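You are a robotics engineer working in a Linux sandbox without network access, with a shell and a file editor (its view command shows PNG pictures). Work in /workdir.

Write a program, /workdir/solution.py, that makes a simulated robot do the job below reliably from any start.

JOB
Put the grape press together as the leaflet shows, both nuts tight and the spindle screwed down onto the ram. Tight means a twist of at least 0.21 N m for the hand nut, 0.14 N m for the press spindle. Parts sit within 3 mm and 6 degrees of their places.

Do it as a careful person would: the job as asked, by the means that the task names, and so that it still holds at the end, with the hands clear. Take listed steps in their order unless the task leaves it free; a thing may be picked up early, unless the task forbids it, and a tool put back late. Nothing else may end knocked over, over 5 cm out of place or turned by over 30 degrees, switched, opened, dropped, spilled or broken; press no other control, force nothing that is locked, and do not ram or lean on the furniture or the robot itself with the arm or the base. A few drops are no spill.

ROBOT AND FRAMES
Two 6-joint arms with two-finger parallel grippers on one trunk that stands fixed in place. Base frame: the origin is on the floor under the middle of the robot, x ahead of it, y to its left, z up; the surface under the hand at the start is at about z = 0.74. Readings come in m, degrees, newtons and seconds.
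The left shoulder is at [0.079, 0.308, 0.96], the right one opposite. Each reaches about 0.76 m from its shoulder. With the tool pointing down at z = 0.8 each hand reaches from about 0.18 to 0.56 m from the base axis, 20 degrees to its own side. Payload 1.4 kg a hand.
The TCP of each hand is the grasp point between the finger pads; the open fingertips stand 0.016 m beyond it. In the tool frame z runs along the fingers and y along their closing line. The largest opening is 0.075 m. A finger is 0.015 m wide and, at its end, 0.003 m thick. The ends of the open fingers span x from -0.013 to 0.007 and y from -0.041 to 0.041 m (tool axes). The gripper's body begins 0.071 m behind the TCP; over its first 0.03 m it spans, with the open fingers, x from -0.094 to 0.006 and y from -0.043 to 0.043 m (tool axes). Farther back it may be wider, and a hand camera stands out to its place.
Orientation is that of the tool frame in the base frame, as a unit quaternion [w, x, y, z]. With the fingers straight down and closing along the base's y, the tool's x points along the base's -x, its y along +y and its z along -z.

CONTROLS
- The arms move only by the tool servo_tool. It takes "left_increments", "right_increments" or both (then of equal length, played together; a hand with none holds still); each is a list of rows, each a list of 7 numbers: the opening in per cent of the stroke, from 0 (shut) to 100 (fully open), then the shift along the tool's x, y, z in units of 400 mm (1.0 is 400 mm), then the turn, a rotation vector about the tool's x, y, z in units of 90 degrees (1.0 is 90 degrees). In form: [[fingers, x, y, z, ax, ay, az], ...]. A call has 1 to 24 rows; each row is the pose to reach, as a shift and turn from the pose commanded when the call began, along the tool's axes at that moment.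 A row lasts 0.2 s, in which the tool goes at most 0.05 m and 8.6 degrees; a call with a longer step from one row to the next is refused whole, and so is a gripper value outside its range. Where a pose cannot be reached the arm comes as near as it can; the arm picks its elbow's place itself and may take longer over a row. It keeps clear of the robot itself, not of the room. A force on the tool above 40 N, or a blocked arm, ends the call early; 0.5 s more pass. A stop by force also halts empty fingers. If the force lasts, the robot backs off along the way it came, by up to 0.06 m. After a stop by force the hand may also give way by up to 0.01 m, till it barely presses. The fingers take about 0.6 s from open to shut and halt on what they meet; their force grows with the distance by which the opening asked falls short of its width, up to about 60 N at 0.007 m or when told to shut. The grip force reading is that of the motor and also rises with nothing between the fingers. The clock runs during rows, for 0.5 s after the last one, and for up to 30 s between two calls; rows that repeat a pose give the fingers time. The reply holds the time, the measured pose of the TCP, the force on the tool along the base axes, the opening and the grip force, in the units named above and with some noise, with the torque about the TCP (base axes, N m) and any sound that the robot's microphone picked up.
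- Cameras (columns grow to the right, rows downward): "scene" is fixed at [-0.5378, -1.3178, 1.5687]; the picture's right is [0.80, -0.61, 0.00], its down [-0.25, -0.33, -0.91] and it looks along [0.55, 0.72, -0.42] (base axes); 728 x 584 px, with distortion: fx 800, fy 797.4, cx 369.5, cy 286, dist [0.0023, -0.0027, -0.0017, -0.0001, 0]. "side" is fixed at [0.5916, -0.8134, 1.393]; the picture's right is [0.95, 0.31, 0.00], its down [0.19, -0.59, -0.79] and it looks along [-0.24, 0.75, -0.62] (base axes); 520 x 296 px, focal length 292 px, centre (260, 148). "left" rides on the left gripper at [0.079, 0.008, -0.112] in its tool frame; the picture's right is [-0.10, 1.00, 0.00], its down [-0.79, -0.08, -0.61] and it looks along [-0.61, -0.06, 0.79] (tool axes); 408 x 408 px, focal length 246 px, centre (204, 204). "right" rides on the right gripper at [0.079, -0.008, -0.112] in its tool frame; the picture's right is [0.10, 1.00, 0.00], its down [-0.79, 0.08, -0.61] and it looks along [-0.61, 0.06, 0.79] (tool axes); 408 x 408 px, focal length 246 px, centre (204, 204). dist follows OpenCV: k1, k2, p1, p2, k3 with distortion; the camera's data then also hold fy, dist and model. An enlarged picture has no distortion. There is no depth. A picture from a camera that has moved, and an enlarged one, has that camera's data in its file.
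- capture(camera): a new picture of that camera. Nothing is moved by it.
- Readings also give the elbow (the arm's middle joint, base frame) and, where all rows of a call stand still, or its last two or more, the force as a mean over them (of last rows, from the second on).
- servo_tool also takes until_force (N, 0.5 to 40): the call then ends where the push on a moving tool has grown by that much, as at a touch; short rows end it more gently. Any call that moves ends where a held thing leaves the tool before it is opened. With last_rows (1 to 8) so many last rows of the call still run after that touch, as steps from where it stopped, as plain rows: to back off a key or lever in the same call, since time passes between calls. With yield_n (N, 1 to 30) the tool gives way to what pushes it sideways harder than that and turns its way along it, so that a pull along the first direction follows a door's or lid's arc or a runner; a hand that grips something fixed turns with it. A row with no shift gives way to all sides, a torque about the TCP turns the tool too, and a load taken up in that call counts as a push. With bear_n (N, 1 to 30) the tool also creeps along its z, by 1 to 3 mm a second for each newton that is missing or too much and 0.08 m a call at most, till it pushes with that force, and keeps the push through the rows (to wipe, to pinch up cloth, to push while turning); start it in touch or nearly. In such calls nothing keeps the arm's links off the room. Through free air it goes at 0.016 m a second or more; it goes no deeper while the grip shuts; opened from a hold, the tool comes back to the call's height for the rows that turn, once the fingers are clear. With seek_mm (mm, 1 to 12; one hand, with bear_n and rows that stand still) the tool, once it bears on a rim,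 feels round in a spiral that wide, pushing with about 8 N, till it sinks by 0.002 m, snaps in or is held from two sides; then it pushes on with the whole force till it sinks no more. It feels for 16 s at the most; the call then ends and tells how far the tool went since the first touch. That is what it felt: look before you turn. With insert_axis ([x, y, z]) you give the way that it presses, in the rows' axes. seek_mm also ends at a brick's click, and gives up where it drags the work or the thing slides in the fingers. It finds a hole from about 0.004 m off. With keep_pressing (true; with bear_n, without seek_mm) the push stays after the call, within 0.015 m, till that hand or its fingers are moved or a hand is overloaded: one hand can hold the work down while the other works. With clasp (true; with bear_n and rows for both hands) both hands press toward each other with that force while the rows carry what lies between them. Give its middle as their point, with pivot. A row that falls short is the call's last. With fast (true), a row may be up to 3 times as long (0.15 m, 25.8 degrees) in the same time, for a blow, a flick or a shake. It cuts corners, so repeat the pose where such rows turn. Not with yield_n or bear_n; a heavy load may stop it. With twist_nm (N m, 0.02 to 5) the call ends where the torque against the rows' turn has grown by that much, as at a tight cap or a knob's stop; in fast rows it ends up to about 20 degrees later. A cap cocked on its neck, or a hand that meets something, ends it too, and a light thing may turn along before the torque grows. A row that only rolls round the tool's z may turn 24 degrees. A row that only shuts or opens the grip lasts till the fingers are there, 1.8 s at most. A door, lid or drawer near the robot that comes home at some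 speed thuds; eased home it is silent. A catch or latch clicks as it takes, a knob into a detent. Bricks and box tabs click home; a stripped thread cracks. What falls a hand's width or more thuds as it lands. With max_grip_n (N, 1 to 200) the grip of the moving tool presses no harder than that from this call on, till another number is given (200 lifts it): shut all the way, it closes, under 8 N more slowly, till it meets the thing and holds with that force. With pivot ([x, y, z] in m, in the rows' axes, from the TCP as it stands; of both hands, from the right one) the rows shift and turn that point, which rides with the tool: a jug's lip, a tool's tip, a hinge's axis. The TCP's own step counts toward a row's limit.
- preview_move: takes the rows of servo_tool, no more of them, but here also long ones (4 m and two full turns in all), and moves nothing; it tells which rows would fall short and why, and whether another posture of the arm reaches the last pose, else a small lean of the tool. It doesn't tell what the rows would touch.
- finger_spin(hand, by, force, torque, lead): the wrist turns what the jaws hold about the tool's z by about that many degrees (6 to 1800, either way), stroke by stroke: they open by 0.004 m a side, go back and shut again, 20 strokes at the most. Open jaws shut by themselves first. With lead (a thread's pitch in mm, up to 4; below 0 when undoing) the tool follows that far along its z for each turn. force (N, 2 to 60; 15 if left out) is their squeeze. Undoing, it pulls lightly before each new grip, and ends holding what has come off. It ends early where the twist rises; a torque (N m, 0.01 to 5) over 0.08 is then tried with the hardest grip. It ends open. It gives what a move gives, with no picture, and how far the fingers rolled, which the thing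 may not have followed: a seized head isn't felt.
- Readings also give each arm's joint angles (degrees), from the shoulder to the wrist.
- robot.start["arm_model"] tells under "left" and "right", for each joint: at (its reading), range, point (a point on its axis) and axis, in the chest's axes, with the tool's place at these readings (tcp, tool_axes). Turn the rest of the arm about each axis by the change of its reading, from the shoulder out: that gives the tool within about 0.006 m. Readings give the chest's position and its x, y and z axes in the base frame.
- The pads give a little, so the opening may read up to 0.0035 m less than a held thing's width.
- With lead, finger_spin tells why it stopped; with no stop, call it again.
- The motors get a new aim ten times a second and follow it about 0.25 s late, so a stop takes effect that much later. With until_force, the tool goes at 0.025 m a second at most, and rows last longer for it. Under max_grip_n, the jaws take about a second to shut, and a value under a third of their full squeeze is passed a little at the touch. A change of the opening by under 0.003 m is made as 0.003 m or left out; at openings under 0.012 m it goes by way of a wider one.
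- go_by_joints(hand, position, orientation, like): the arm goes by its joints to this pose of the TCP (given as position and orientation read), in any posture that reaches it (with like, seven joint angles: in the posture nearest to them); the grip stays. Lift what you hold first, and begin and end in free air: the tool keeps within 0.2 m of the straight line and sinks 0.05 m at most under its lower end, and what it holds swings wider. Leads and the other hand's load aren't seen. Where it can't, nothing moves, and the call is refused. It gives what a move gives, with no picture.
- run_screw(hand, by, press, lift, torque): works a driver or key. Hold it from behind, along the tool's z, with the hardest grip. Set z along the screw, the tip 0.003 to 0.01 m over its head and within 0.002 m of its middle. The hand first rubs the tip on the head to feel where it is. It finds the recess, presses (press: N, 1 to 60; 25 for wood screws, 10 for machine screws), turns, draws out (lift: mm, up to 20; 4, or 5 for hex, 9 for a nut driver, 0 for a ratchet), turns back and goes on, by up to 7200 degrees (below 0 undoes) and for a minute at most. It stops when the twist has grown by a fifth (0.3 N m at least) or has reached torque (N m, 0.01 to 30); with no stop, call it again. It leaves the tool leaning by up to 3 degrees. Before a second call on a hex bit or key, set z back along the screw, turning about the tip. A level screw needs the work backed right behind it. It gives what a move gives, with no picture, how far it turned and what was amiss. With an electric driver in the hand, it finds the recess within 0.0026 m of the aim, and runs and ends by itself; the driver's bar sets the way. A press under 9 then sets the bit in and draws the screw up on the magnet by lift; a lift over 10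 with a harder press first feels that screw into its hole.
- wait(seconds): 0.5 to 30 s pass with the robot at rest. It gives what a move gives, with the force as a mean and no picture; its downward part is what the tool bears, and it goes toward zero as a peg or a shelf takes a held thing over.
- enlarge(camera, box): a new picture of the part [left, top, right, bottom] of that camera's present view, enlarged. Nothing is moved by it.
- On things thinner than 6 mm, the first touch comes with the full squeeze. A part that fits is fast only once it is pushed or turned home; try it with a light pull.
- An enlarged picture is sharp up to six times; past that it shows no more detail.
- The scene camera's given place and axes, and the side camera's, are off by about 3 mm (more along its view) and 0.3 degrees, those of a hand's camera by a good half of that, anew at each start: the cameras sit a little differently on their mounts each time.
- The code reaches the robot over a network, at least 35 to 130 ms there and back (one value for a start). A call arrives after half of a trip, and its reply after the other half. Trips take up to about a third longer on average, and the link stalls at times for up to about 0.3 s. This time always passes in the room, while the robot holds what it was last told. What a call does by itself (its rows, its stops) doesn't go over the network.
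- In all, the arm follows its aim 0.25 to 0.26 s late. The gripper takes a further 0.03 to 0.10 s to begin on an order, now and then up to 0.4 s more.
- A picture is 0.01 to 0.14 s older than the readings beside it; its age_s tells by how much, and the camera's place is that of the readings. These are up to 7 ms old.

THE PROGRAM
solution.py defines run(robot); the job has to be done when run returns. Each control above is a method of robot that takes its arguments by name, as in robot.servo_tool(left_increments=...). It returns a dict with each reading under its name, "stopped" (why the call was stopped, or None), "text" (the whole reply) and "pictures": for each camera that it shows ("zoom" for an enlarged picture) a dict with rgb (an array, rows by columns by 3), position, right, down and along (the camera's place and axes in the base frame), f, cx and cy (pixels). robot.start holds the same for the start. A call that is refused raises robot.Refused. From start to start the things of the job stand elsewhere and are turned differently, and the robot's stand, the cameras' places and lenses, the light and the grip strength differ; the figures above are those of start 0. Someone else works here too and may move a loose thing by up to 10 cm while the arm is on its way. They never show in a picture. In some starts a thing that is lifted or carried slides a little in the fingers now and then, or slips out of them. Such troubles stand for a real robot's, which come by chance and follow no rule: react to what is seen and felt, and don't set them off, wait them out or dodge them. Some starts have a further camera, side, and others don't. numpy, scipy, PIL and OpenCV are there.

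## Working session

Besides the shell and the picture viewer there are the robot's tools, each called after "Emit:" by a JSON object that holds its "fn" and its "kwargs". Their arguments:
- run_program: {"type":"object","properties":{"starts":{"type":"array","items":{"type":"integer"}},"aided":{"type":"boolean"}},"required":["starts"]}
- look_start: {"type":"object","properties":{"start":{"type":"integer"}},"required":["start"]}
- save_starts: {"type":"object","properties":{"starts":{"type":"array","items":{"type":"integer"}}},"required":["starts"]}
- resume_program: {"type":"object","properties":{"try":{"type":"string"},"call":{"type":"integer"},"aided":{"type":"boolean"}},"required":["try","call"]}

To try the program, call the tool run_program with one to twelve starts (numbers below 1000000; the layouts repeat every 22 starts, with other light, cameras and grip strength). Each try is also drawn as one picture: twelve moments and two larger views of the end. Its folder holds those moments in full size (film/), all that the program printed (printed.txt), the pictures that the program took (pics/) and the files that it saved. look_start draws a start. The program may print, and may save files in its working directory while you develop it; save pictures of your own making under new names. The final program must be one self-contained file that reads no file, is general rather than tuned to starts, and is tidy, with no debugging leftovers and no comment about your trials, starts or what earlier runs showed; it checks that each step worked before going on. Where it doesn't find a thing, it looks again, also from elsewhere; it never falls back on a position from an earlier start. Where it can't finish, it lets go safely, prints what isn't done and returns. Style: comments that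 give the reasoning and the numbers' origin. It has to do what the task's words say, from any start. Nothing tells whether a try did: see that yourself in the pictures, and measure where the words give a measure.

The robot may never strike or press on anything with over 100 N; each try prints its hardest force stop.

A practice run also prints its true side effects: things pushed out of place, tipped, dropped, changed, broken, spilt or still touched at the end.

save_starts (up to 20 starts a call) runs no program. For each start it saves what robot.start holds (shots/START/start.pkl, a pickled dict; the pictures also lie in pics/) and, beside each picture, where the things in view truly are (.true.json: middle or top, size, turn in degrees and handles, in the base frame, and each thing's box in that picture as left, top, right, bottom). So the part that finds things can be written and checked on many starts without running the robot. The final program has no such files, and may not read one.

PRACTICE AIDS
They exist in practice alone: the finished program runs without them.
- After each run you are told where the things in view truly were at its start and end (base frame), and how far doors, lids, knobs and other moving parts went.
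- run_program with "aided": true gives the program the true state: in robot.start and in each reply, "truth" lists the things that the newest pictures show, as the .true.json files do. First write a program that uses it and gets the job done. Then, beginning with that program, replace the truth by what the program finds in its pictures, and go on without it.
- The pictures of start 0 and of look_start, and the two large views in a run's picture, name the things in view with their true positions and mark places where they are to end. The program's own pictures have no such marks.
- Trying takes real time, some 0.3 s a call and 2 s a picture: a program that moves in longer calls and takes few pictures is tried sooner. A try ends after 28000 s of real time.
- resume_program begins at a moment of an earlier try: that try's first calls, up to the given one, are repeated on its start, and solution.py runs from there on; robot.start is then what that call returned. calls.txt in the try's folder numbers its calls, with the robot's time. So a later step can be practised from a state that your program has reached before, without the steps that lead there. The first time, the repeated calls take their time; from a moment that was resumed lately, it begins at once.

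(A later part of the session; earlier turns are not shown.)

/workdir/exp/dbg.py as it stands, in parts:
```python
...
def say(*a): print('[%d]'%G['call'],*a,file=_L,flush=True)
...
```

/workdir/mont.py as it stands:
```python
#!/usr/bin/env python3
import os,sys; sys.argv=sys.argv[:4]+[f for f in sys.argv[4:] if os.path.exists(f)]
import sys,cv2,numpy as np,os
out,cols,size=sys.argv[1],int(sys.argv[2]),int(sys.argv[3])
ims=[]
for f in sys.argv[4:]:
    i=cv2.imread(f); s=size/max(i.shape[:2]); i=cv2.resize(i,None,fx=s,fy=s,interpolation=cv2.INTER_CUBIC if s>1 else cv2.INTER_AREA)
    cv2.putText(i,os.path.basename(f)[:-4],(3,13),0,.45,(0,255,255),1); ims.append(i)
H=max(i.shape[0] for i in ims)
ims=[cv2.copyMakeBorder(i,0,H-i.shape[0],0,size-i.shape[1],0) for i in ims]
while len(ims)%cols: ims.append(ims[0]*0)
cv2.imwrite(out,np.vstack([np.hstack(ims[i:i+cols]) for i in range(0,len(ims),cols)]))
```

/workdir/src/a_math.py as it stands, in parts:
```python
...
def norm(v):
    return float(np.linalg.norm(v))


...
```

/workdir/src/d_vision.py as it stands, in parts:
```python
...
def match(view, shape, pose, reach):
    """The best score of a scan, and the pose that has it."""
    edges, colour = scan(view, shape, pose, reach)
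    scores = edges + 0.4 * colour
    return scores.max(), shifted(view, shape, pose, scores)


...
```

```bash
cd /workdir; cat exp/brief.sh; exp/brief.sh 033_start19 95 300 170 | head -120
```

```text
#!/bin/bash
# brief.sh RUN from to [width]
awk -v a=${2:-0} -v b=${3:-99999} '{n=substr($1,2)+0} n>=a && n<=b' /workdir/runs/$1/say.txt | sed -E 's/ ok [0-9.]+\/([0-9.]+)\/[0-9.]+ d/ \1 d/g; s/ +/ /g' | cut -c1-${4:-190}
[96] creep [-0. 0. 9.] 3 lag 0.7 (0.2 -1.4 0.7|-0.2 0.0 -0.5)
[98] study pan 0.86 d0.8, dish 1.00 d0.0, z:pan 0.85 d0.3, z:dish 1.00 d0.1 miss(1.4 0.0 2.8|-0.2 -0.2 -0.0) err[-0.3 -0.3 -0.7] t1
[104] settle (-1.0 0.9 -0.6|0.3 -0.1 0.3) 6 (-1.8 1.8 -0.7|0.4 0.3 -0.0)
[105] creep [-0. 0. 3.] 1 lag 1.2 (0.7 -0.3 1.2|-0.2 -0.2 -0.1)
[105] lower True (0.7 -0.3 0.2|-0.2 -0.2 -0.1)
[110] study pan 0.90 d1.1, dish 1.00 d0.8, z:pan 0.95 d0.1, z:dish 1.00 d0.2 miss(0.6 0.9 -0.5|-0.2 0.1 -0.0) err[-0.5 0.1 -1. ] t0
[111] SURVEY missing []
[111] SURVEY missing []
[111] GOAL basket half
[111] SURVEY missing []
[111] PICK left basket half at [676.9 302.7 782.3] cost 0.4 t=232
[114] travel 3 (0.9 -1.8 6.5|0.2 -0.6 -0.2)
[115] LOSE staple [572.9 184.5 758.6]
[116] study half no 0.69/0.73/0.39 d0.0, stap GONE 0.51/0.43/0.65 d0.0, z:half no 0.71/0.69/0.33 d0.0 tilt0
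[116] LOSE basket half [676.2 302.9 782.3]
[116] TROUBLE the basket half isn't seen where it should be
[117] SURVEY missing ['basket half', 'staple']
[117] GOAL basket half
[118] travel 1 (1.0 2.1 0.5|-0.3 -0.5 0.1)
[120] fallen basket half 97s (653, 310, 796, 169) (656, 307, 800, 180) (657, 308, 799, 180) true (510, 187, 782, 0) (660, 342, 782, 0)
[121] confirm basket half False 0.80/0.88/0.84 z 0.82/0.76 [515. 182. 781.] tilt 0 [ 4.7 -5. -1.1] WRONG
[122] confirm basket half True 0.85/0.77/0.93 z 0.80/0.97 [654. 336. 794.] tilt 2 [-6.5 -5.9 12.2] 
[122] fallen staple 13s (605, 340, 843, 54) (606, 344, 844, 63) (628, 370, 846, 48) true (565, -416, 759, 0) (313, -124, 759, 0)
[123] confirm staple False 0.75/0.97/0.97 z 0.70/0.85 [632. 373. 846.] tilt 49 [319.5 497.3 87. ] 
[124] confirm staple False 1.00/0.97/0.98 z 0.45/0.98 [607. 343. 843.] tilt 55 [294.1 466.6 84.1] 
[125] confirm staple False 1.00/0.92/0.90 z 0.65/0.90 [608. 188. 758.] tilt 1 [295. 312.5 -1.1] 
[126] confirm staple False 1.00/0.86/0.98 z 0.56/0.97 [489. 202. 759.] tilt 1 [175.8 325.8 0.2] 
[127] confirm staple False 1.00/0.87/0.94 z 0.66/0.90 [557. 199. 759.] tilt 0 [243.7 323.2 0.2] 
[128] confirm staple False 0.65/0.77/0.98 z 0.56/0.95 [ 317. -164. 746.] tilt 91 [ 4.4 -39.6 -12.8] 
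[128] SURVEY missing ['staple']
[128] PICK left basket half at [652.2 336.5 793.7] cost 1.3 t=256
[129] travel 1 (-0.7 -3.4 1.4|0.2 0.3 0.0)
[131] study half 0.88 d12.6, z:half 0.90 d1.9 tilt0
[135] settle (1.0 2.4 -1.5|-0.1 -0.1 0.2) 3 (-0.4 0.6 -0.4|0.2 0.2 0.1)
[137] study half 0.98 d1.4, z:half 0.97 d0.8 tilt0
[137] settle (0.6 -1.6 -1.6|0.2 0.6 0.8) 0 (0.6 -1.6 -1.6|0.2 0.6 0.8)
[139] settle (1.7 -0.6 0.6|0.1 0.2 -0.0) 1 (0.7 -0.2 1.5|0.2 -0.2 -0.1)
[144] study half 0.99 d2.4, z:half 0.98 d0.2 tilt2
[144] held (1.1 -1.1 0.6|-2.3 -4.7 -1.4) open 7.1 tilt 37
[144] PUT left basket half pan [494. -24.8 751.5] t=338
[147] travel 3 (0.5 1.2 -1.4|-0.1 -0.1 0.0)
[149] study pan 0.95 d2.3, half 0.98 d0.1, z:pan 0.93 d0.2, z:half 0.99 d0.0 miss(15.0 0.2 91.5|0.2 -0.4 0.1) err[ 0.8 -0.4 0.2] t0
[150] settle (0.2 -1.2 0.3|-0.1 -0.1 -0.4) 0 (0.2 -1.2 0.3|-0.1 -0.1 -0.4)
[152] study pan 0.94 d0.3, half 1.00 d0.0, z:pan 0.95 d0.1, z:half 0.99 d0.1 miss(13.5 0.3 94.7|0.2 -0.2 0.3) err[1.1 0.3 0.3] t0
[155] settle (-2.0 -0.5 -4.9|0.0 0.5 -0.2) 2 (-0.4 -0.3 -0.1|-0.1 0.3 -0.2)
[157] study pan 0.95 d1.0, half 0.99 d0.0, z:pan 0.98 d0.1, z:half 0.99 d0.0 miss(12.9 -0.8 26.4|-0.1 -0.0 0.2) err[ 0.7 0.2 -1. ] t0
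[161] creep [-0. 0.1 12.5] 4 lag 1.8 (0.9 -0.6 1.8|-0.1 -0.3 0.1)
[163] study pan 0.92 d0.5, half 0.99 d0.0, z:pan 0.97 d0.3, z:half 0.99 d0.0 miss(12.3 0.4 14.4|-0.1 0.1 0.0) err[ 0.1 1. -1.1] t0
[167] creep [ 0.4 12. -0.1] 4 lag 0.0 (0.4 0.0 -0.5|0.0 0.1 0.1)
[169] study pan 0.95 d0.3, half 0.99 d0.0, z:pan 0.97 d0.1, z:half 0.98 d0.0 miss(0.2 0.7 13.7|0.3 -0.0 -0.0) err[ 1.3 0.7 -0.8] t0
[173] creep [-0. 0.1 12.5] 4 lag -0.1 (-0.3 0.1 -0.1|0.0 0.3 -0.1)
[175] study pan 0.97 d0.2, half 0.99 d0.0, z:pan 0.99 d0.2, z:half 0.98 d0.0 miss(0.6 1.3 2.2|0.3 -0.0 -0.1) err[ 0.9 0.1 -1.3] t0
[177] settle (0.8 -0.5 0.1|-0.0 -0.3 0.1) 2 (0.3 0.2 0.8|0.1 0.0 0.1)
[178] creep [-0. 0. 3.] 1 lag 1.3 (-0.1 -0.3 1.3|-0.1 0.1 -0.1)
[178] lower True (-0.1 -0.3 0.3|-0.1 0.1 -0.1)
[183] study pan 0.94 d2.4, half 0.97 d1.0, z:pan 0.94 d0.3, z:half 0.98 d0.2 miss(0.4 1.0 0.4|0.1 -0.3 0.1) err[0.3 0.1 0.1] t0
[184] SURVEY missing ['staple']
[184] GOAL basket half
[184] SURVEY missing ['staple']
[184] PICK left basket half at [664. 338.3 782.3] cost 1.1 t=380
[186] travel 2 (-1.4 0.1 -5.2|-0.1 1.0 -0.3)
[187] LOSE basket half [664. 338.3 782.3]
[188] study half GONE 0.80/0.06/0.08 d0.0 tilt0
[188] TROUBLE the basket half isn't seen where it should be
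[189] SURVEY missing ['basket half', 'staple']
[189] GOAL basket half
[190] travel 1 (0.0 0.7 1.5|-0.1 -0.0 0.1)
[192] fallen basket half 21s (516, 191, 778, 7) (501, 199, 800, 53) (478, 193, 788, 25) true (510, 187, 782, 0) (492, 12, 795, 0)
[193] confirm basket half False 0.75/0.87/0.85 z 0.81/0.79 [503. 182. 781.] tilt 0 [-6.6 -5.2 -1.2] WRONG
[193] fallen staple 8s (419, 10, 795, 51) (416, 11, 803, 63) (419, 7, 798, 43) true (565, -416, 759, 0) (313, -124, 759, 0)
[194] confirm staple False 1.00/0.92/0.90 z 0.66/0.90 [607. 191. 758.] tilt 1 [294.3 314.8 -1.3] 
[195] confirm staple False 1.00/0.88/0.94 z 0.59/0.95 [556. 205. 759.] tilt 0 [242.6 328.9 -0.3] 
[196] confirm staple False 1.00/0.86/0.98 z 0.55/0.97 [487. 203. 760.] tilt 0 [173.7 326.8 0.8] 
[197] confirm staple False 0.86/0.92/0.84 z 0.58/0.34 [418. 9. 790.] tilt 30 [104.5 132.7 31.1] 
[198] confirm staple False 0.85/0.79/0.89 z 0.51/0.93 [ 347. -194. 759.] tilt 1 [ 34. -69.6 -0.4] 
[199] confirm staple False 0.75/0.71/0.97 z 0.53/0.96 [ 317. -161. 747.] tilt 90 [ 3.9 -37.2 -12.5] 
[200] travel 1 (-0.9 1.9 -4.4|1.0 0.6 -0.5)
[202] fallen basket half 6s (484, 62, 827, 134) (485, 86, 835, 135) (474, 70, 819, 130) true (510, 187, 782, 0) (492, 12, 795, 0)
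[203] confirm basket half False 0.64/0.66/0.70 z 0.40/0.68 [489. 65. 827.] tilt 134 [-3.2 53.3 32.2] 
[203] fallen staple 17s (532, -10, 826, 44) (535, -9, 828, 63) (535, -10, 830, 70) true (565, -416, 759, 0) (313, -124, 759, 0)
[204] confirm staple True 1.00/0.94/0.98 z 0.79/0.97 [531. -10. 830.] tilt 64 [218.3 114.1 71. ] WRONG
[205] travel 1 (0.5 1.5 -5.5|1.0 0.6 0.5)
[207] fallen basket half 18s (560, 121, 791, 134) (570, 165, 783, 87) (565, 166, 786, 86) true (510, 187, 782, 0) (492, 12, 795, 0)
[208] travel 1 (0.5 -0.8 0.7|0.1 -0.2 -0.3)
[210] fallen basket half 21s (525, 174, 781, 153) (524, 175, 783, 155) (512, 183, 779, 180) true (510, 187, 782, 0) (492, 12, 795, 0)
[211] confirm basket half True 1.00/0.97/0.90 z 0.95/0.88 [514. 183. 780.] tilt 0 [ 3.8 -4.2 -2.4] 
[211] SURVEY missing []
[211] PICK left basket half at [513.9 184.7 779.6] cost 0.2 t=498
[212] travel 1 (-0.5 1.6 -1.3|0.0 0.9 -0.1)
[214] study half 0.93 d2.7, z:half 0.94 d0.4 tilt0
[217] settle (1.3 -1.6 3.2|-0.2 -0.6 0.2) 2 (1.3 0.1 1.9|-0.1 -0.5 0.1)
[219] study half 0.95 d0.8, z:half 0.91 d0.2 tilt0
[219] settle (1.8 0.2 2.6|-0.0 -0.5 0.1) 0 (1.8 0.2 2.6|-0.0 -0.5 0.1)
[224] settle (3.4 -0.8 2.7|-0.2 -0.6 -0.1) 4 (0.3 -0.7 0.9|-0.2 -0.2 0.0)
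[228] study half 0.93 d1.6, z:half 0.94 d0.1 tilt1
[228] held (0.8 -0.9 0.9|-0.3 0.2 2.5) open 7.6 tilt 20
[228] PUT left basket half None [295.7 56.9 740. ] t=543
[229] STOP stopped in row 8 (left hand): the held thing left the tool; the commanded pose is now the measured one
[229] TROUBLE the left arm was stopped: stopped in row 8 (left hand): the held thing left the tool; the commanded pose is now the measured one
[231] LOSE basket half [456.5 200.6 825. ]
[231] SURVEY missing ['basket half']
[231] GOAL basket half
[232] travel 1 (-0.9 1.4 -0.1|0.1 -0.3 0.4)
[234] fallen basket half 46s (467, 193, 795, 51) (508, 193, 794, 46) (492, 195, 777, 6) true (474, 191, 782, 0) (492, 12, 795, 0)
[235] confirm basket half True 0.83/0.92/0.98 z 0.89/0.90 [479. 187. 780.] tilt 0 [ 5.4 -3.6 -2.1] 
[235] SURVEY missing []
[235] PICK left basket half at [479.1 189.2 780. ] cost 0.2 t=554
[236] travel 1 (-0.7 -1.0 -1.1|-0.0 0.2 -0.2)
[238] study half 0.95 d2.1, z:half 0.94 d0.1 tilt0
[239] settle (-0.6 0.5 -0.1|-0.1 -0.3 0.0) 0 (-0.6 0.5 -0.1|-0.1 -0.3 0.0)
[241] study half 0.94 d0.3, z:half 0.92 d0.1 tilt0
[241] settle (-0.3 0.7 -0.0|-0.0 -0.4 0.0) 0 (-0.3 0.7 -0.0|-0.0 -0.4 0.0)
[242] settle (-0.2 1.1 0.5|-0.2 -0.3 -0.1) 0 (-0.2 1.1 0.5|-0.2 -0.3 -0.1)
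[246] study half 0.94 d2.7, z:half 0.93 d0.1 tilt1
[246] held (-0.2 -0.8 1.3|0.3 -0.0 3.7) open 7.6 tilt 20
[246] PUT left basket half None [295.7 56.9 740. ] t=599
[250] travel 4 (1.1 0.2 -0.6|0.3 -0.0 0.6)
[252] study half 0.93 d0.1, z:half 0.94 d0.1 miss(-0.9 1.3 24.3|0.7 0.6 0.8)
[253] settle (-2.1 -0.5 -2.2|0.1 0.3 -0.7) 0 (-2.1 -0.5 -2.2|0.1 0.3 -0.7)
[255] study half 0.93 d0.0, z:half 0.93 d0.1 miss(0.8 0.5 27.3|0.2 -0.2 0.4)
```

View /workdir/runs/033_start19/film.png

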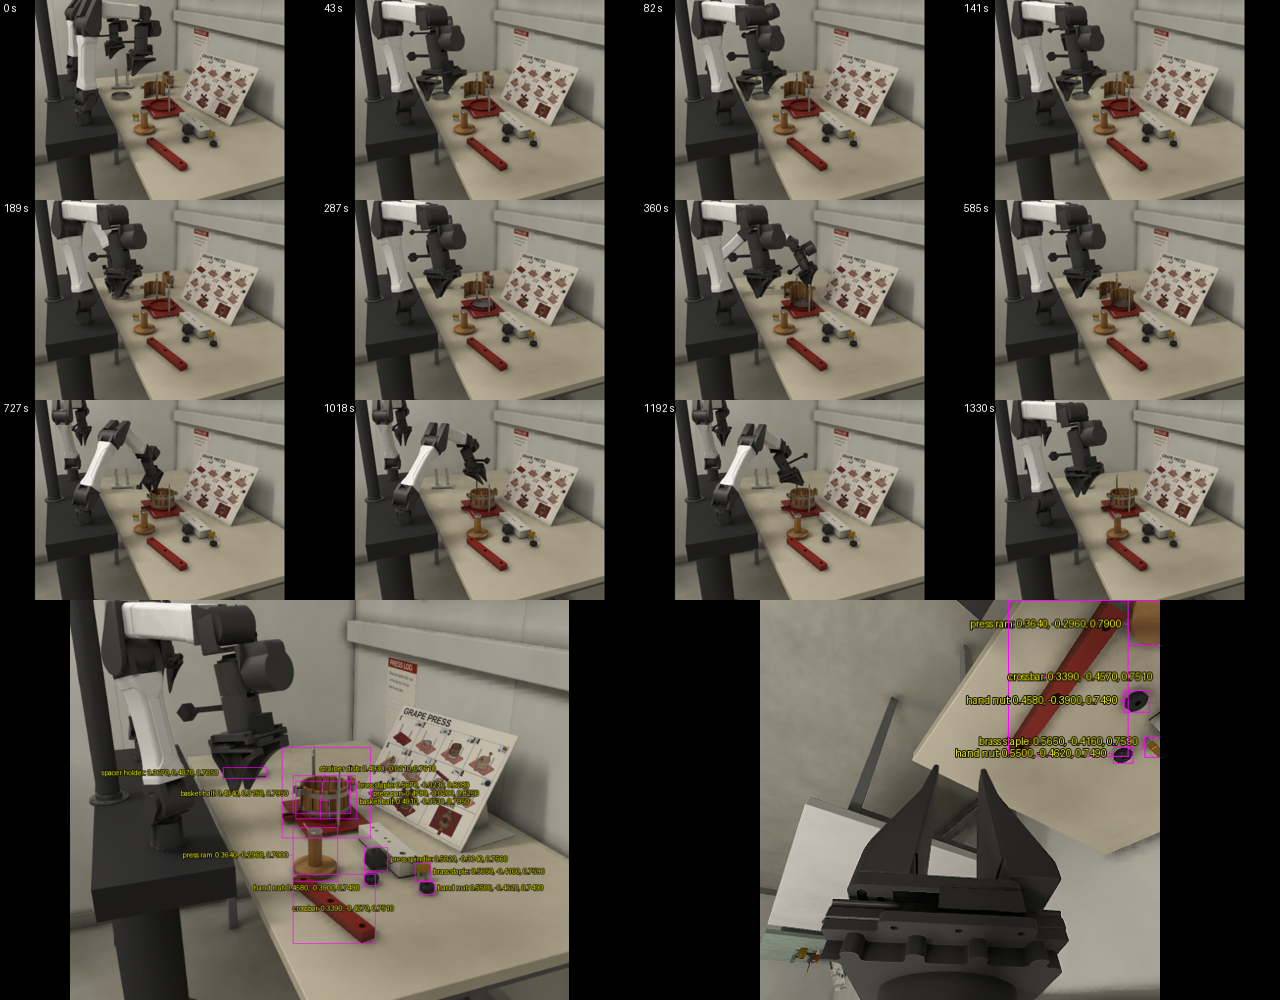

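```bash
cd /workdir; exp/brief.sh 033_start19 0 72 150 | grep -E "confirm|SURVEY|LOSE"; echo; exp/brief.sh 033_start19 300 640 150 | grep -E "confirm|SURVEY m.*'|LOSE|PICK|PUT|TROUB|fallen"
```

```text
[7] confirm leaflet False 1.00/0.97/0.76 z 0.90/0.75 [288. -61. 875.] tilt 59 None 
[8] confirm basket half True 1.00/0.86/0.98 z 0.99/0.99 [677. 313. 783.] tilt 0 [ 17.4 -28.8 0.6] WRONG
[9] confirm basket half True 0.89/0.81/0.88 z 0.78/0.88 [685. 283. 783.] tilt 0 [ 24.8 -58.5 1.4] WRONG
[10] confirm crossbar False 0.80/0.72/0.92 z 0.62/0.99 [411. -25. 749.] tilt 0 [ 72.1 431.9 -1.6] 
[11] confirm crossbar False 1.00/0.70/0.91 z 0.50/0.88 [482. -95. 751.] tilt 0 [143. 362.4 0.2] 
[12] confirm strainer dish True 1.00/0.90/0.98 z 1.00/0.98 [324. 230. 749.] tilt 0 [ 8.7 -1.2 1. ] 
[13] confirm spacer holder True 1.00/0.89/0.99 z 0.91/0.99 [389. 403. 767.] tilt 0 [22.3 -4.5 2.4] 
[14] confirm spacer tube True 0.64/0.92/0.93 z 0.87/0.96 [423. 390. 813.] tilt 0 [21.8 -6.8 0.9] 
[15] confirm spacer tube False 0.68/0.66/0.96 z 0.48/0.96 [705. 172. 796.] tilt 0 [ 303.7 -225.3 -15.5] 
[16] confirm spindle False 1.00/0.82/0.97 z 0.68/0.89 [ 474. -377. 755.] tilt 72 [-27.6 -73.3 -1.4] 
[17] confirm nut True 0.84/0.93/0.99 z 0.90/0.99 [ 421. -402. 750.] tilt 0 [-36.7 -12.1 0.8] WRONG
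[18] confirm nut True 1.00/0.65/0.65 z 0.74/0.93 [ 504. -454. 757.] tilt 1 [-45.8 8. 7.7] WRONG
[19] confirm staple True 1.00/1.00/0.99 z 0.99/0.98 [ 298. -120. 759.] tilt 0 [-14.6 3.9 0. ] 
[20] confirm staple True 1.00/0.91/0.95 z 0.79/0.91 [591. 192. 759.] tilt 0 [278. 316. -0.3] WRONG
[24] confirm pan True 0.94/0.95/1.00 z 0.96/1.00 [484. -38. 825.] tilt 0 [ 6.1 -17.6 0.4] 
[25] confirm leaflet False 0.97/0.73/0.73 z 0.46/0.70 [ 384. -132. 873.] tilt 60 None 
[26] confirm leaflet False 1.00/0.69/0.80 z 0.58/0.80 [507. 167. 873.] tilt 60 None 
[27] confirm leaflet False 1.00/0.70/0.61 z 0.61/0.50 [622. -13. 873.] tilt 60 None 
[31] confirm leaflet False 1.00/0.91/0.73 z 0.73/0.74 [317. -78. 874.] tilt 61 None 
[32] confirm leaflet False 0.97/0.74/0.81 z 0.59/0.77 [ 546. -155. 873.] tilt 60 None 
[33] confirm leaflet False 0.94/0.67/0.81 z 0.58/0.81 [584. 182. 873.] tilt 60 None 
[34] confirm ram True 1.00/0.98/1.00 z 0.90/0.99 [ 330. -232. 791.] tilt 0 [6.9 2.3 1.1] 
[35] confirm crossbar True 1.00/1.00/0.99 z 1.00/0.99 [ 347. -458. 751.] tilt 0 [ 7.7 -0.9 -0.4] 
[36] confirm spacer tube False 0.53/0.92/0.96 z 0.59/0.96 [ 218. -373. 797.] tilt 0 [-183.1 -769.6 -15.4] 
[37] confirm spacer tube False 1.00/0.66/0.97 z 0.40/0.97 [ 474. -312. 797.] tilt 0 [ 72.8 -708.6 -15.3] 
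[38] confirm spindle False 1.00/0.81/0.98 z 0.59/0.87 [ 524. -344. 758.] tilt 73 [ 21.6 -39.7 1.9] 
[42] confirm leaflet True 1.00/1.00/0.98 z 1.00/0.98 [ 775. -114. 873.] tilt 60 None 
[43] confirm spacer tube False 0.79/0.70/0.96 z 0.43/0.96 [ 695. -147. 796.] tilt 0 [ 293.8 -544.3 -15.6] 
[44] confirm spindle False 0.67/0.68/0.94 z 0.46/0.98 [885. 15. 758.] tilt 73 [382.9 318.9 2. ] 
[51] confirm spacer tube False 0.89/0.86/0.96 z 0.51/0.96 [781. 745. 797.] tilt 0 [379.7 348.5 -15. ] 
[52] confirm spacer tube True 0.93/0.78/0.93 z 0.92/0.93 [338. 416. 813.] tilt 1 [4. 0.5 0.9] 
[56] confirm spindle False 0.91/0.68/0.99 z 0.40/0.99 [820. 370. 757.] tilt 73 [318.4 673.6 0.8] 
[62] confirm parts holder True 1.00/0.88/0.95 z 0.92/0.93 [ 543. -294. 762.] tilt 0 [-3.7 -4.8 2. ] 
[63] confirm spindle True 0.95/0.80/0.99 z 0.84/0.99 [ 497. -308. 758.] tilt 72 [-5.5 -4.1 1.8] 
[63] SURVEY missing []
[63] SURVEY missing []
[63] SURVEY missing []

[325] LOSE staple [532.4 -12.8 828.9]
[333] SURVEY missing ['staple']
[333] SURVEY missing ['staple']
[333] PICK right basket half at [491.1 0.3 794.2] cost 1.0 t=715
[354] PUT right basket half pan [489.4 -29.6 751.8] t=739
[397] SURVEY missing ['staple']
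[397] SURVEY missing ['staple']
[404] fallen staple 6s (418, -6, 792, 61) (417, -1, 792, 37) (416, 3, 794, 34) true (565, -416, 759, 0) (313, -124, 759, 0)
[405] confirm staple False 0.92/0.96/0.80 z 0.82/0.55 [416. -1. 791.] tilt 37 [103. 123.4 31.9] 
[406] confirm staple False 1.00/0.73/0.98 z 0.44/0.95 [ 275. -200. 758.] tilt 1 [-37.9 -76.4 -1.1] 
[407] confirm staple False 0.75/0.74/0.97 z 0.53/0.96 [ 312. -164. 746.] tilt 90 [ -1.4 -40. -12.8] 
[408] confirm staple False 0.85/0.65/0.94 z 0.53/0.92 [ 343. -197. 758.] tilt 1 [ 30.3 -72.5 -1.2] 
[411] fallen staple 15s (536, -17, 829, 70) (535, -12, 829, 58) (507, -61, 825, 38) true (565, -416, 759, 0) (313, -124, 759, 0)
[412] confirm staple False 1.00/0.97/0.97 z 0.49/0.98 [503. -57. 813.] tilt 62 [190.4 67.3 53.6] 
[413] confirm staple True 1.00/0.95/0.99 z 0.79/0.98 [533. -15. 828.] tilt 60 [219.9 108.7 69.4] WRONG
[415] PICK right staple at [ 310.7 -128.6 758.7] cost 0.4 t=833
[429] PUT right staple pan [568.2 -31.2 808. ] t=853
[457] PICK right staple at [540.8 -25.4 823.9] cost 4.6 t=884
[469] TROUBLE the fingers didn't shut on the staple as they should
[473] PICK left staple at [540.4 -24. 818.6] cost 3.2 t=921
[487] TROUBLE the fingers didn't shut on the staple as they should
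[489] PICK left staple at [546. -24.3 817.8] cost 4.7 t=946
[505] TROUBLE the fingers didn't shut on the staple as they should
[511] PICK right staple at [543.2 -23.8 818.1] cost 3.2 t=989
[515] TROUBLE something has been moved
[516] PICK right staple at [520.8 -4.8 822.5] cost 5.7 t=999
[521] LOSE staple [520.9 -4.4 822.5]
[522] TROUBLE the staple isn't seen where it should be
[523] SURVEY missing ['staple']
[530] fallen staple 6s (414, -1, 783, 59) (412, -2, 781, 59) (399, -13, 828, 43) true (565, -416, 759, 0) (566, -23, 828, 0)
[531] confirm staple False 1.00/0.90/0.92 z 0.47/0.88 [ 391. -378. 759.] tilt 1 [-174. 38.3 0.3] 
[532] confirm staple False 0.57/0.88/0.89 z 0.81/0.59 [416. -19. 795.] tilt 29 [-149.6 4.5 -33. ] 
[535] fallen staple 13s (529, -14, 807, 55) (528, -13, 809, 55) (535, -19, 830, 70) true (565, -416, 759, 0) (566, -23, 828, 0)
[536] confirm staple True 1.00/0.95/0.98 z 0.76/0.97 [526. -10. 833.] tilt 41 [-40.3 12.7 4.8] WRONG
[536] PICK left staple at [522.2 -8.7 835.5] cost 1.8 t=1057
[551] TROUBLE the fingers didn't shut on the staple as they should
[556] PICK right staple at [524. -9.5 834.2] cost 1.6 t=1112
[559] LOSE staple [524. -9.4 834.2]
[560] TROUBLE the staple isn't seen where it should be
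[561] SURVEY missing ['staple']
[567] fallen staple 6s (416, 2, 788, 37) (414, 7, 797, 54) (417, 9, 797, 51) true (565, -416, 759, 0) (566, -23, 828, 0)
[568] confirm staple False 0.60/0.86/0.93 z 0.50/0.93 [ 364. -330. 746.] tilt 90 [-200.9 86.4 -12.9] 
[569] confirm staple False 0.89/0.94/0.74 z 0.76/0.54 [415. -4. 794.] tilt 61 [-150.9 18.6 -33.9] 
[570] confirm staple False 1.00/0.69/0.88 z 0.41/0.88 [ 393. -316. 746.] tilt 90 [-172.2 99.9 -13.2] 
[573] fallen staple 13s (530, -17, 803, 59) (529, -14, 807, 55) (531, -18, 828, 67) true (565, -416, 759, 0) (566, -23, 828, 0)
[574] confirm staple True 1.00/0.97/0.98 z 0.80/0.96 [531. -18. 828.] tilt 67 [-35.3 4.8 0.5] WRONG
[576] PICK right staple at [528.2 -17.2 830.3] cost 3.6 t=1178
[581] LOSE staple [528.3 -16.9 830.3]
[581] TROUBLE the staple isn't seen where it should be
[582] SURVEY missing ['staple']
[589] fallen staple 4s (415, 0, 788, 37) (414, 1, 791, 35) (397, 14, 835, 130) true (565, -416, 759, 0) (566, -23, 828, 0)
[590] confirm staple False 1.00/0.94/0.92 z 0.58/0.70 [396. 12. 835.] tilt 133 [-170.4 35.1 7.1] 
[591] confirm staple False 1.00/0.77/0.93 z 0.47/0.87 [ 400. -327. 746.] tilt 90 [-164.6 89.2 -12.6] 
[594] fallen staple 13s (528, -15, 823, 39) (528, -15, 823, 39) (530, -17, 805, 59) true (565, -416, 759, 0) (566, -23, 828, 0)
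[595] confirm staple False 1.00/0.94/0.99 z 0.54/0.99 [525. -11. 807.] tilt 55 [-41.1 12.1 -20.9] 
[596] confirm staple False 0.77/0.83/0.89 z 0.42/0.89 [ 385. -324. 747.] tilt 90 [-179.7 92.1 -11.7] 
[597] confirm staple False 1.00/0.81/0.90 z 0.37/0.88 [ 400. -371. 759.] tilt 0 [-165.3 45.3 -0.2] 
[600] fallen staple 16s (529, -14, 836, 52) (534, -17, 832, 57) (528, -12, 832, 33) true (565, -416, 759, 0) (566, -23, 828, 0)
[601] confirm staple True 1.00/0.98/0.99 z 0.81/0.98 [529. -16. 832.] tilt 57 [-37. 7.3 3.6] WRONG
[601] PICK left staple at [527.9 -15.3 832.8] cost 3.4 t=1244
[618] TROUBLE the fingers didn't shut on the staple as they should
[625] PICK right staple at [533.9 -18.5 827.2] cost 4.8 t=1310
[629] TROUBLE something has been moved
```

```bash
cd /workdir; cat src/d_vision.py
```

```text
# ---------------------------------------------------------------------------
# Pictures: scoring and fitting a shape's pose against one picture
# ---------------------------------------------------------------------------
SLANTS = 8              # edge directions told apart when scanning
WIDEST_SCAN = 24        # pixels to either side; farther searches use a reduced picture
DARKWARD = 0.35         # pixels for each unit of log contrast; with it, whole and enlarged pictures agree
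EDGE_ERROR = 0.25 * MM  # how true the shapes' edges are


def camera_pose(picture):
    u, _, v = np.linalg.svd(np.array([picture[axis] for axis in ("right", "down", "along")]).T)
    T = shift(*picture["position"])
    T[:3, :3] = u @ v
    return T


class View:
    """A picture and what is worked out from it. Poses and points are in the camera's frame."""

    def __init__(self, rgb, focal, centre):
        self.rgb, self.focal, self.centre = np.asarray(rgb, np.float32), focal, np.asarray(centre, float)
        self.size = np.array(self.rgb.shape[1::-1])
        # Logarithms make a contrast count the same in light and shade; the 20 keeps black from being all grain.
        self.tones = cv2.GaussianBlur(np.log(self.rgb + 20), (0, 0), 0.8)
        self.blind = np.zeros(self.rgb.shape[:2], np.float32)

    @classmethod
    def of(cls, picture, balance=1):
        return cls(picture["rgb"] * np.float32(balance), picture["f"], (picture["cx"] - 0.5, picture["cy"] - 0.5))

    def project(self, points):
        return self.centre + self.focal * points[..., :2] / np.maximum(points[..., 2:], 1e-3)

    def inside(self, pixels, margin=3):
        return ((pixels > margin) & (pixels < self.size - 1 - margin)).all(axis=-1)

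    @cached_property
    def halved(self):
        view = View(cv2.pyrDown(self.rgb), self.focal / 2, self.centre / 2)
        view.blind, view.stuffs = cv2.pyrDown(self.blind), [cv2.pyrDown(stuff) for stuff in self.stuffs]
        return view

    def reduced(self, scale):
        """The picture halved until a pixel is about `scale` of the present ones."""
        return self.halved.reduced(scale / 2) if scale > 1.5 and self.size.min() > 60 else self

    @cached_property
    def gradients(self):
        return cv2.Sobel(self.tones, -1, 1, 0) / 8, cv2.Sobel(self.tones, -1, 0, 1) / 8

    @cached_property
    def grain(self):
        """The gradient that blank surfaces show."""
        return float(np.percentile(np.hypot(*map(lengths, self.gradients)), 35))

    @cached_property
    def stuffs(self):
        """For each stuff, a map of how much the pixels look like it."""
        hue, saturation, value = cv2.split(cv2.cvtColor(cv2.GaussianBlur(self.rgb, (0, 0), 0.6) / 255, cv2.COLOR_RGB2HSV))
        hue = (hue + 60) % 360 - 60
        # With the white balanced, the table's saturation is under 0.2 and that of wood over 0.45.
        # Red lies round a hue of 0 degrees, wood and brass at 20 to 50.
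        coloured = ramp(saturation, 0.26, 0.38) * ramp(value, 0.06, 0.12)
        red = coloured * ramp(hue, 19, 12) * ramp(hue, -40, -25)
        warm = coloured * ramp(hue, 10, 17) * ramp(hue, 70, 58)
        grey = 1 - np.maximum(red, warm)
        black = ramp(value / np.percentile(value, 92), 0.5, 0.33) * grey
        return [stuff.astype(np.float32) for stuff in (red, warm, black, grey - black, grey)]

    @cached_property
    def layers(self):
        """One map of edges for each slant, then one for each stuff."""
        gx, gy = self.gradients
        slopes = [lengths(gx * math.cos(a) + gy * math.sin(a)) for a in np.arange(SLANTS) * math.pi / SLANTS]
        layers = []
        for k, slope in enumerate(slopes):
            edges = ramp(slope - 1.3 * slopes[k - SLANTS // 2], self.grain, self.grain + 0.03) * (1 - self.blind)
            # Where edges lie all about, as on print, a match says little.
            layers.append(cv2.GaussianBlur(edges, (0, 0), 0.9) - cv2.blur(edges, (15, 15)))
        return np.array(layers + [stuff * (1 - self.blind) for stuff in self.stuffs], np.float32)

    @cached_property
    def padded(self):
        return np.pad(self.layers, ((0, 0), (2 * WIDEST_SCAN,) * 2, (2 * WIDEST_SCAN,) * 2))

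    def windows(self, layers, pixels, weights, reach):
        """The weighted sum of the layers' surroundings at the pixels."""
        corner = np.round(pixels).astype(int) + 2 * WIDEST_SCAN - reach
        side = 2 * reach + 1
        near = ((corner >= 0) & (corner + side <= self.size + 4 * WIDEST_SCAN)).all(axis=1)
        stack = sliding_window_view(self.padded, (side, side), axis=(1, 2))
        return np.tensordot(weights[near].astype(np.float32), stack[layers[near], corner[near, 1], corner[near, 0]], 1)

    def dots(self, radius):
        """The pixels of spots of about that radius which are darker than all round them."""
        grey = cv2.GaussianBlur(self.tones.mean(axis=2), (0, 0), 0.4 * radius)
        n = math.ceil(2 * radius)
        around = cv2.erode(grey, cv2.circle(np.zeros((2 * n + 1,) * 2, np.uint8), (n, n), n, 1))
        y, x = np.array(np.nonzero(((around > grey + 0.03 + self.grain) & (grey == cv2.erode(grey, None)))[1:-1, 1:-1])) + 1
        before, after = np.c_[grey[y, x - 1], grey[y - 1, x]], np.c_[grey[y, x + 1], grey[y + 1, x]]
        return np.c_[x, y] + (before - after) / (2 * (before + after) - 4 * grey[y, x, None] + 1e-9)

    def edges_near(self, pixels, normals, reach):
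        """How far along each normal the likeliest edge lies, and how clear it is (0 to 1)."""
        offsets = np.arange(-math.ceil(reach) - 1, math.ceil(reach) + 1.1, 0.5)
        lines = pixels[:, None] + normals[:, None] * offsets[:, None]
        along = normals[:, None, ::-1] * [1.5, -1.5]
        tones = sum(cv2.remap(self.tones, (lines + k * along).astype(np.float32), None, cv2.INTER_LINEAR,
                              borderMode=cv2.BORDER_REPLICATE) for k in (-1, 0, 1)) / 3
        slope, offsets = lengths(tones[:, 2:] - tones[:, :-2]), offsets[2:-2]
        before, here, after = slope[:, :-2], slope[:, 1:-1], slope[:, 2:]
        merit = np.minimum(here, 0.12) * (here > before) * (here >= after) * np.exp(-0.5 * (offsets / (0.6 * reach)) ** 2)
        best = np.arange(len(pixels)), merit.argmax(axis=1)
        peak = 0.25 * (before - after)[best] / np.minimum((before + after - 2 * here)[best], -1e-6)
        # In logarithms, a blurred edge seems to lie toward its dark side, by a share of its rise.
        dark_side = DARKWARD * (tones[:, 4:] - tones[:, :-4]).mean(axis=2)[best]
        floor = 0.006 + 1.5 * self.grain
        return offsets[best[1]] + np.clip(peak, -0.5, 0.5) + dark_side, ramp(here[best], floor, floor + 0.05) * (merit[best] > 0)


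def trace(view, pose, outline):
    """Pixels, normals and lengths in pixels of edge samples."""
    pixels = view.project(apply(pose, outline.points))
    along = view.project(apply(pose, outline.points + outline.pieces)) - pixels
    return pixels, unit(along)[:, ::-1] * [1, -1], lengths(along)


def slopes(view, pose, points, normals):
    """How many pixels each point goes along its normal, for a step along the shape's axes."""
    seen_at = apply(pose, points)
    depthward = -(normals * seen_at[:, :2]).sum(axis=1) / seen_at[:, 2]
    slope = (np.c_[normals, depthward] * view.focal / seen_at[:, 2:]) @ pose[:3, :3]
    return np.c_[slope, np.cross(points, slope)]


def variants(view, shape, pose, doubt):
    """Poses to start a fit from. It finds plain shifts by itself, but other changes of the outline only
    within some 3 pixels, so these are tried along the two ways in which the doubt warps it the most."""
    outline = shape.outline(inv(pose)[:3, 3], most=150)
    pixels, normals, _ = trace(view, pose, outline)
    shown = view.inside(pixels) & (apply(pose, outline.points)[:, 2] > 0.02)
    poses = [pose]
    if shown.sum() > 10:
        points, normals, root = outline.points[shown], normals[shown], np.linalg.cholesky(doubt)
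        J = slopes(view, pose, points, normals) @ root
        shifts = np.linalg.lstsq(normals, J, rcond=0.05)[0]
        _, sizes, ways = np.linalg.svd((J - normals @ shifts) / math.sqrt(len(J)), full_matrices=False)
        depth = apply(pose, points)[:, 2].mean()
        for size, way, most in zip(sizes, ways, (5, 2)):
            count = min(round(2 * size / 2.5), most)
            for sigmas in np.setdiff1d(np.linspace(-2, 2, 2 * count + 1), 0) if count else ():
                poses.append(shift(*-sigmas * shifts @ way * depth / view.focal, 0) @ moved(pose, sigmas * root @ way))
    return poses


def scan(view, shape, pose, reach, hidden=None):
    """How well edges and colours agree with the picture, for each shift of the shape across it."""
    eye = inv(pose)[:3, 3]
    outline = shape.outline(eye, most=220)
    few = np.arange(min(len(shape.skin), 110))
    few = few[~shape.hides(shape.skin[few], eye)]
    if hidden:
        outline, few = outline.only(~hidden(outline.lifted)), few[~hidden(shape.skin[few])]
    pixels, normals, spans = trace(view, pose, outline)
    slants = np.round(np.arctan2(normals[:, 1], normals[:, 0]) / math.pi * SLANTS).astype(int) % SLANTS
    edges = view.windows(slants, pixels, spans / (spans.sum() + 1e-9), reach)
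    spots, weights = view.project(apply(pose, shape.spots[few])), shape.telling(eye)[few]
    return edges, view.windows(SLANTS + shape.stuff[few], spots, weights / (weights.sum() + 1e-9), reach)


def shifted(view, shape, pose, scores):
    """The pose shifted across the picture to where the scores peak."""
    peak = np.array(np.unravel_index(scores.argmax(), scores.shape))[::-1] - len(scores) // 2
    return shift(*(peak * apply(pose, shape.middle)[2] / view.focal), 0) @ pose


def match(view, shape, pose, reach):
    """The best score of a scan, and the pose that has it."""
    edges, colour = scan(view, shape, pose, reach)
    scores = edges + 0.4 * colour
    return scores.max(), shifted(view, shape, pose, scores)


def climb(view, shape, pose):
    """Turns a pose and moves it in depth for as long as that makes it match better. Returns as `match` does."""
    score, pose = match(view, shape, pose, 3)
    for size in (1, 1, 0.5, 0.5):
        for axis in (*np.eye(3), *-np.eye(3)):
            middle = apply(pose, shape.middle)
            trials = [turn(axis * size * 9 * DEG, middle) @ pose] + [shift(*middle * axis[2] * size * 0.07) @ pose] * bool(axis[2])
            score, pose = max([(score, pose)] + [match(view, shape, trial, 3) for trial in trials], key=lambda entry: entry[0])
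    return score, pose


class Fit:
    """A shape's pose fitted to a picture, from a guess whose covariance is `doubt`, or from a better `start`.

    pose      in the camera's frame
    weight    what the picture alone says of it: the inverse covariance of a step along the shape's axes
    share     how much of the outline is in view, and pixels: how long that is
    support   how much of that lies on edges of the picture
    colour    how much of the surface in view has the right colour
    """

    def __init__(self, view, shape, guess, doubt, hidden=None, start=None, reach=None):
        depth = max(apply(guess, shape.middle)[2], 0.03)
        view = view.reduced(view.focal / depth / shape.finest)
        self.view, self.shape, self.pose = view, shape, guess if start is None else start
        self.guess, self.prior = guess, np.linalg.inv(doubt)
        self.hidden = (lambda points: hidden(apply(self.pose, points))) if hidden else None
        self.share = self.pixels = self.support = self.colour = 0.0
        self.scale = view.focal / depth
        about_middle = adjoint(shift(*-shape.middle))
        across = guess[:2, :3] @ (about_middle @ doubt @ about_middle.T)[:3, :3] @ guess[:2, :3].T
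        if self.draw_in(self.scale * (reach or math.sqrt(np.linalg.eigvalsh(across)[-1]))):
            spots, eye = view.project(apply(self.pose, shape.spots)), inv(self.pose)[:3, 3]
            seen = view.inside(spots) & ~shape.hides(shape.skin, eye)
            if hidden:
                seen &= ~self.hidden(shape.skin)
            weights, (x, y) = shape.telling(eye)[seen], np.round(spots[seen]).astype(int).T
            colours = [view.stuffs[stuff][j - 1:j + 2, i - 1:i + 2].max() for stuff, i, j in zip(shape.stuff[seen], x, y)]
            self.colour = (weights @ np.array(colours) + 0.7) / (weights.sum() + 1)

    @property
    def merit(self):
        return self.support + 0.5 * self.colour

    @property
    def sure(self):
        return self.support > 0.8 and self.colour > 0.7

    def draw_in(self, sigma):
        """Scans a reduced picture some `sigma` pixels round the pose, then refines it up to full size."""
        coarse = self.view.reduced(max(sigma / 6, min(sigma / 2, self.shape.radius * self.scale / 40)))
        sigma *= coarse.focal / self.view.focal
        reach = int(np.clip(3 * sigma, 2, WIDEST_SCAN))
        edges, colour = scan(coarse, self.shape, self.pose, reach, self.hidden)
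        away = np.hypot(*np.mgrid[-reach:reach + 1, -reach:reach + 1]) / (sigma + 1)
        self.pose = shifted(coarse, self.shape, self.pose, edges + 0.3 * colour - 0.008 * away ** 2)
        levels = [self.view]
        while levels[0] is not coarse:
            levels.insert(0, levels[0].halved)
        return (all(self.refine(level, (5, 4, 3, 3) if level is coarse else (3, 2.5, 2)) for level in levels)
                and self.refine(self.view, (2, 2)))

    def samples(self, view, shape):
        """The part of the outline that the picture can show."""
        outline = shape.outline(inv(self.pose)[:3, 3])
        pixels, _, drawn = trace(view, self.pose, outline)
        seen = view.inside(pixels) & (apply(self.pose, outline.points)[:, 2] > 0.02)
        if self.hidden:
            seen[seen] = ~self.hidden(outline.lifted[seen])
        spans = lengths(outline.pieces)
        self.share, self.pixels = spans[seen].sum() / (spans.sum() + 1e-9), drawn[seen].sum()
        return outline.only(seen)

    def step(self, view, outline, normals, off, weights):
        """A Gauss-Newton step that moves the samples by `off` pixels along their normals."""
        J = np.c_[slopes(view, self.pose, outline.points, normals), off]
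        # An edge may be drawn wrong as a whole, however many pixels show it. That much is left unexplained.
        members = (outline.edges == np.unique(outline.edges)[:, None]) * weights
        sums, firm = members @ J, (EDGE_ERROR * self.scale * view.focal / self.view.focal) ** -2
        M = J.T @ (J * weights[:, None]) - sums.T @ (sums / (members.sum(axis=1)[:, None] + firm))
        self.weight, self.pull = M[:6, :6], M[:6, 6]
        step = np.linalg.solve(self.weight + self.prior, self.pull + self.prior @ step_to(self.pose, self.guess))
        self.pose, self.pull = moved(self.pose, step), self.pull - self.weight @ step

    def refine(self, view, reaches):
        """Draws the outline onto the nearest edges."""
        outline = self.samples(view, self.shape)
        if len(outline.points) < 8:
            return False
        for reach in reaches:
            pixels, normals, drawn = trace(view, self.pose, outline)
            off, clear = view.edges_near(pixels, normals, reach)
            # Eight pixels of clear edge count as one measurement good to a pixel.
            counts = np.minimum(drawn / 8, 1)
            self.step(view, outline, normals, off, counts * clear / (1 + (off / (0.4 * reach)) ** 2))
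        slack = 0.1 * MM * self.scale
        on_edge = ramp(clear, 0, 0.4) * ramp(np.abs(off), 1.8 + slack, 0.9 + slack)
        counts = counts * np.where(on_edge > 0.5, np.sqrt(outline.bound), outline.bound)
        self.support = counts @ on_edge / counts.sum() if view is self.view else 0.0
        return True


class SieveFit(Fit):
    """The dish's rim is faint and doubled, but its holes are crisp. They lie on circles, whatever its turn."""

    def draw_in(self, sigma):
        view = self.view
        points = self.samples(view, SIEVE).points
        holes = view.dots(SIEVE_HOLE * MM * self.scale)
        if len(points) < 60 or not len(holes):
            return len(points) >= 60
        pitch = 1.2 * MM * self.scale
        steps = np.arange(-(count := min(math.ceil(3 * sigma / pitch), 20)), count + 1) * pitch
        shifts = np.stack(np.meshgrid(steps, steps), axis=-1)
        tree = KDTree(view.project(apply(self.pose, points)))
        away = tree.query(holes - shifts[:, :, None], distance_upper_bound=2 * pitch)[0]
        scores = np.exp(-(away / pitch) ** 2).sum(axis=-1) - 0.3 * (lengths(shifts) / (sigma + pitch)) ** 2
        self.pose = shift(*shifts.reshape(-1, 2)[scores.argmax()] / self.scale, 0) @ self.pose
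        outline = self.samples(view, SIEVE)
        if len(outline.points) < 60:
            return False
        for reach in np.array([2, 1.5, 1, 0.7, 0.7]) * MM * self.scale:
            pixels, normals, _ = trace(view, self.pose, outline)
            away, k = KDTree(pixels).query(holes)
            off, near = ((holes - pixels[k]) * normals[k]).sum(axis=1), away < 2 * reach
            self.step(view, outline.only(k), normals[k], off, 4 * near / (1 + (off / (0.5 * reach)) ** 2))
        # Each circle has six holes more than the last, so they are 2 pi / 6 circle steps apart.
        expected = lengths(outline.pieces).sum() / (SIEVE_STEP * MM * math.tau / 6)
        self.support = min(1.0, (near & (np.abs(off) < reach)).sum() / (0.85 * expected))
        return True
```

```bash
cd /workdir; cat > exp/confstat.py <<'E'
import re,glob,sys,collections,numpy as np
D=collections.defaultdict(lambda:([],[]))
for f in sorted(glob.glob('/workdir/runs/0[23][0-9]_*/say.txt')):
    if int(f.split('/')[-2][:3])<int(sys.argv[1]): continue
    for l in open(f):
        m=re.match(r'\[(\d+)\]\s+confirm (.+) (True|False) ([\d.]+)/([\d.]+)/([\d.]+) z ([\d.]+)/([\d.]+) \[(.*?)\] tilt (\d+) \[(.*?)\]',l)
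        if not m: continue
        e=np.array(m[11].split(),float); right=np.linalg.norm(e)<(45 if int(m[1])<30 else 25)
        if float(m[8])>.7 and float(m[7])>.62: D[m[2]][int(right)].append((float(m[7]),float(m[8])))
for k,(w,r) in D.items():
    print(k,'| right n=%d'%len(r),' '.join('%d'%(100*s) for s,c in sorted(r)[:14]),'med',np.median([s for s,c in r]),'\n    wrong n=%d'%len(w),' '.join('%d/%d'%(100*s,100*c) for s,c in sorted(w)[::-1][:16]))
E
python3 exp/confstat.py 24; grep -n "TELLING\|^RED" src/c_shapes.py
```

```text
basket half | right n=53 66 77 80 81 82 89 89 91 92 93 93 93 93 93 med 0.95 
    wrong n=9 95/91 94/93 94/92 94/91 93/92 82/83 78/88 69/83 64/95
ram | right n=26 86 87 88 89 89 89 90 90 90 91 91 91 91 92 med 0.915 
    wrong n=3 96/100 94/99 91/100
crossbar | right n=30 96 97 97 98 98 98 98 98 99 99 99 99 99 99 med 0.99 
    wrong n=2 100/92 70/98
strainer dish | right n=30 100 100 100 100 100 100 100 100 100 100 100 100 100 100 med 1.0 
    wrong n=2 100/98 100/98
spacer holder | right n=20 84 86 88 88 89 89 89 89 89 90 90 90 90 90 med 0.9 
    wrong n=7 91/99 90/99 81/98 71/91 65/87 64/93 64/82
spindle | right n=40 64 64 64 65 65 71 76 78 79 80 80 81 81 81 med 0.84 
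    wrong n=6 70/97 68/89 65/98 64/98 64/97 64/84
nut | right n=53 67 75 76 77 77 80 80 82 82 82 82 82 83 83 med 0.86 
    wrong n=11 93/99 91/99 90/99 89/99 87/99 86/99 86/99 85/99 74/93 65/99 64/95
pan | right n=32 79 80 80 81 83 90 91 92 92 93 93 93 94 94 med 0.94 
    wrong n=0 
staple | right n=58 63 69 81 88 90 90 92 93 93 94 94 95 95 95 med 0.98 
    wrong n=22 100/99 98/99 95/99 94/99 81/98 80/96 79/98 79/97 79/91 76/97 75/97 74/71 73/96 72/94 70/85 69/87
spacer tube | right n=39 79 79 85 85 86 86 86 87 87 87 88 88 89 89 med 0.92 
    wrong n=8 97/97 95/96 94/97 94/95 92/96 91/97 90/96 65/97
parts holder | right n=18 87 92 92 96 97 98 98 98 98 98 99 99 99 99 med 0.98 
    wrong n=1 100/98
leaflet | right n=3 63 67 82 med 0.67 
    wrong n=1 81/99
6:RED, WARM, BLACK, PALE, STEEL = range(5)    # paint; wood and brass; knobs; white plastic; bare metal
7:TELLING = np.array([1, 1, 1, 0.25, 0.15])   # how much each colour says: the table is pale too, and steel mirrors
125:        return TELLING[self.stuff] * np.maximum((unit(self.skin - self.spots) * unit(eye - self.spots)).sum(axis=1), 0.02)
```

```bash
cd /workdir; ls runs/033_start19 | head -20; d=$(dirname $(find runs/033_start19 -name 'ov0020.jpg')); python3 mont.py mine/m.png 4 380 $d/ov0008.jpg $d/ov0009.jpg $d/ov0018.jpg $d/ov0019.jpg $d/ov0020.jpg $d/ov0204.jpg $d/ov0413.jpg $d/ov0601.jpg
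```

```text
calls.txt
events.pkl
film
film.png
job0063.pkl
job0111.pkl
job0117.pkl
job0184.pkl
job0189.pkl
job0231.pkl
job0333.pkl
job0397.pkl
job0457.pkl
job0471.pkl
job0489.pkl
job0508.pkl
job0516.pkl
job0523.pkl
job0553.pkl
job0561.pkl
```

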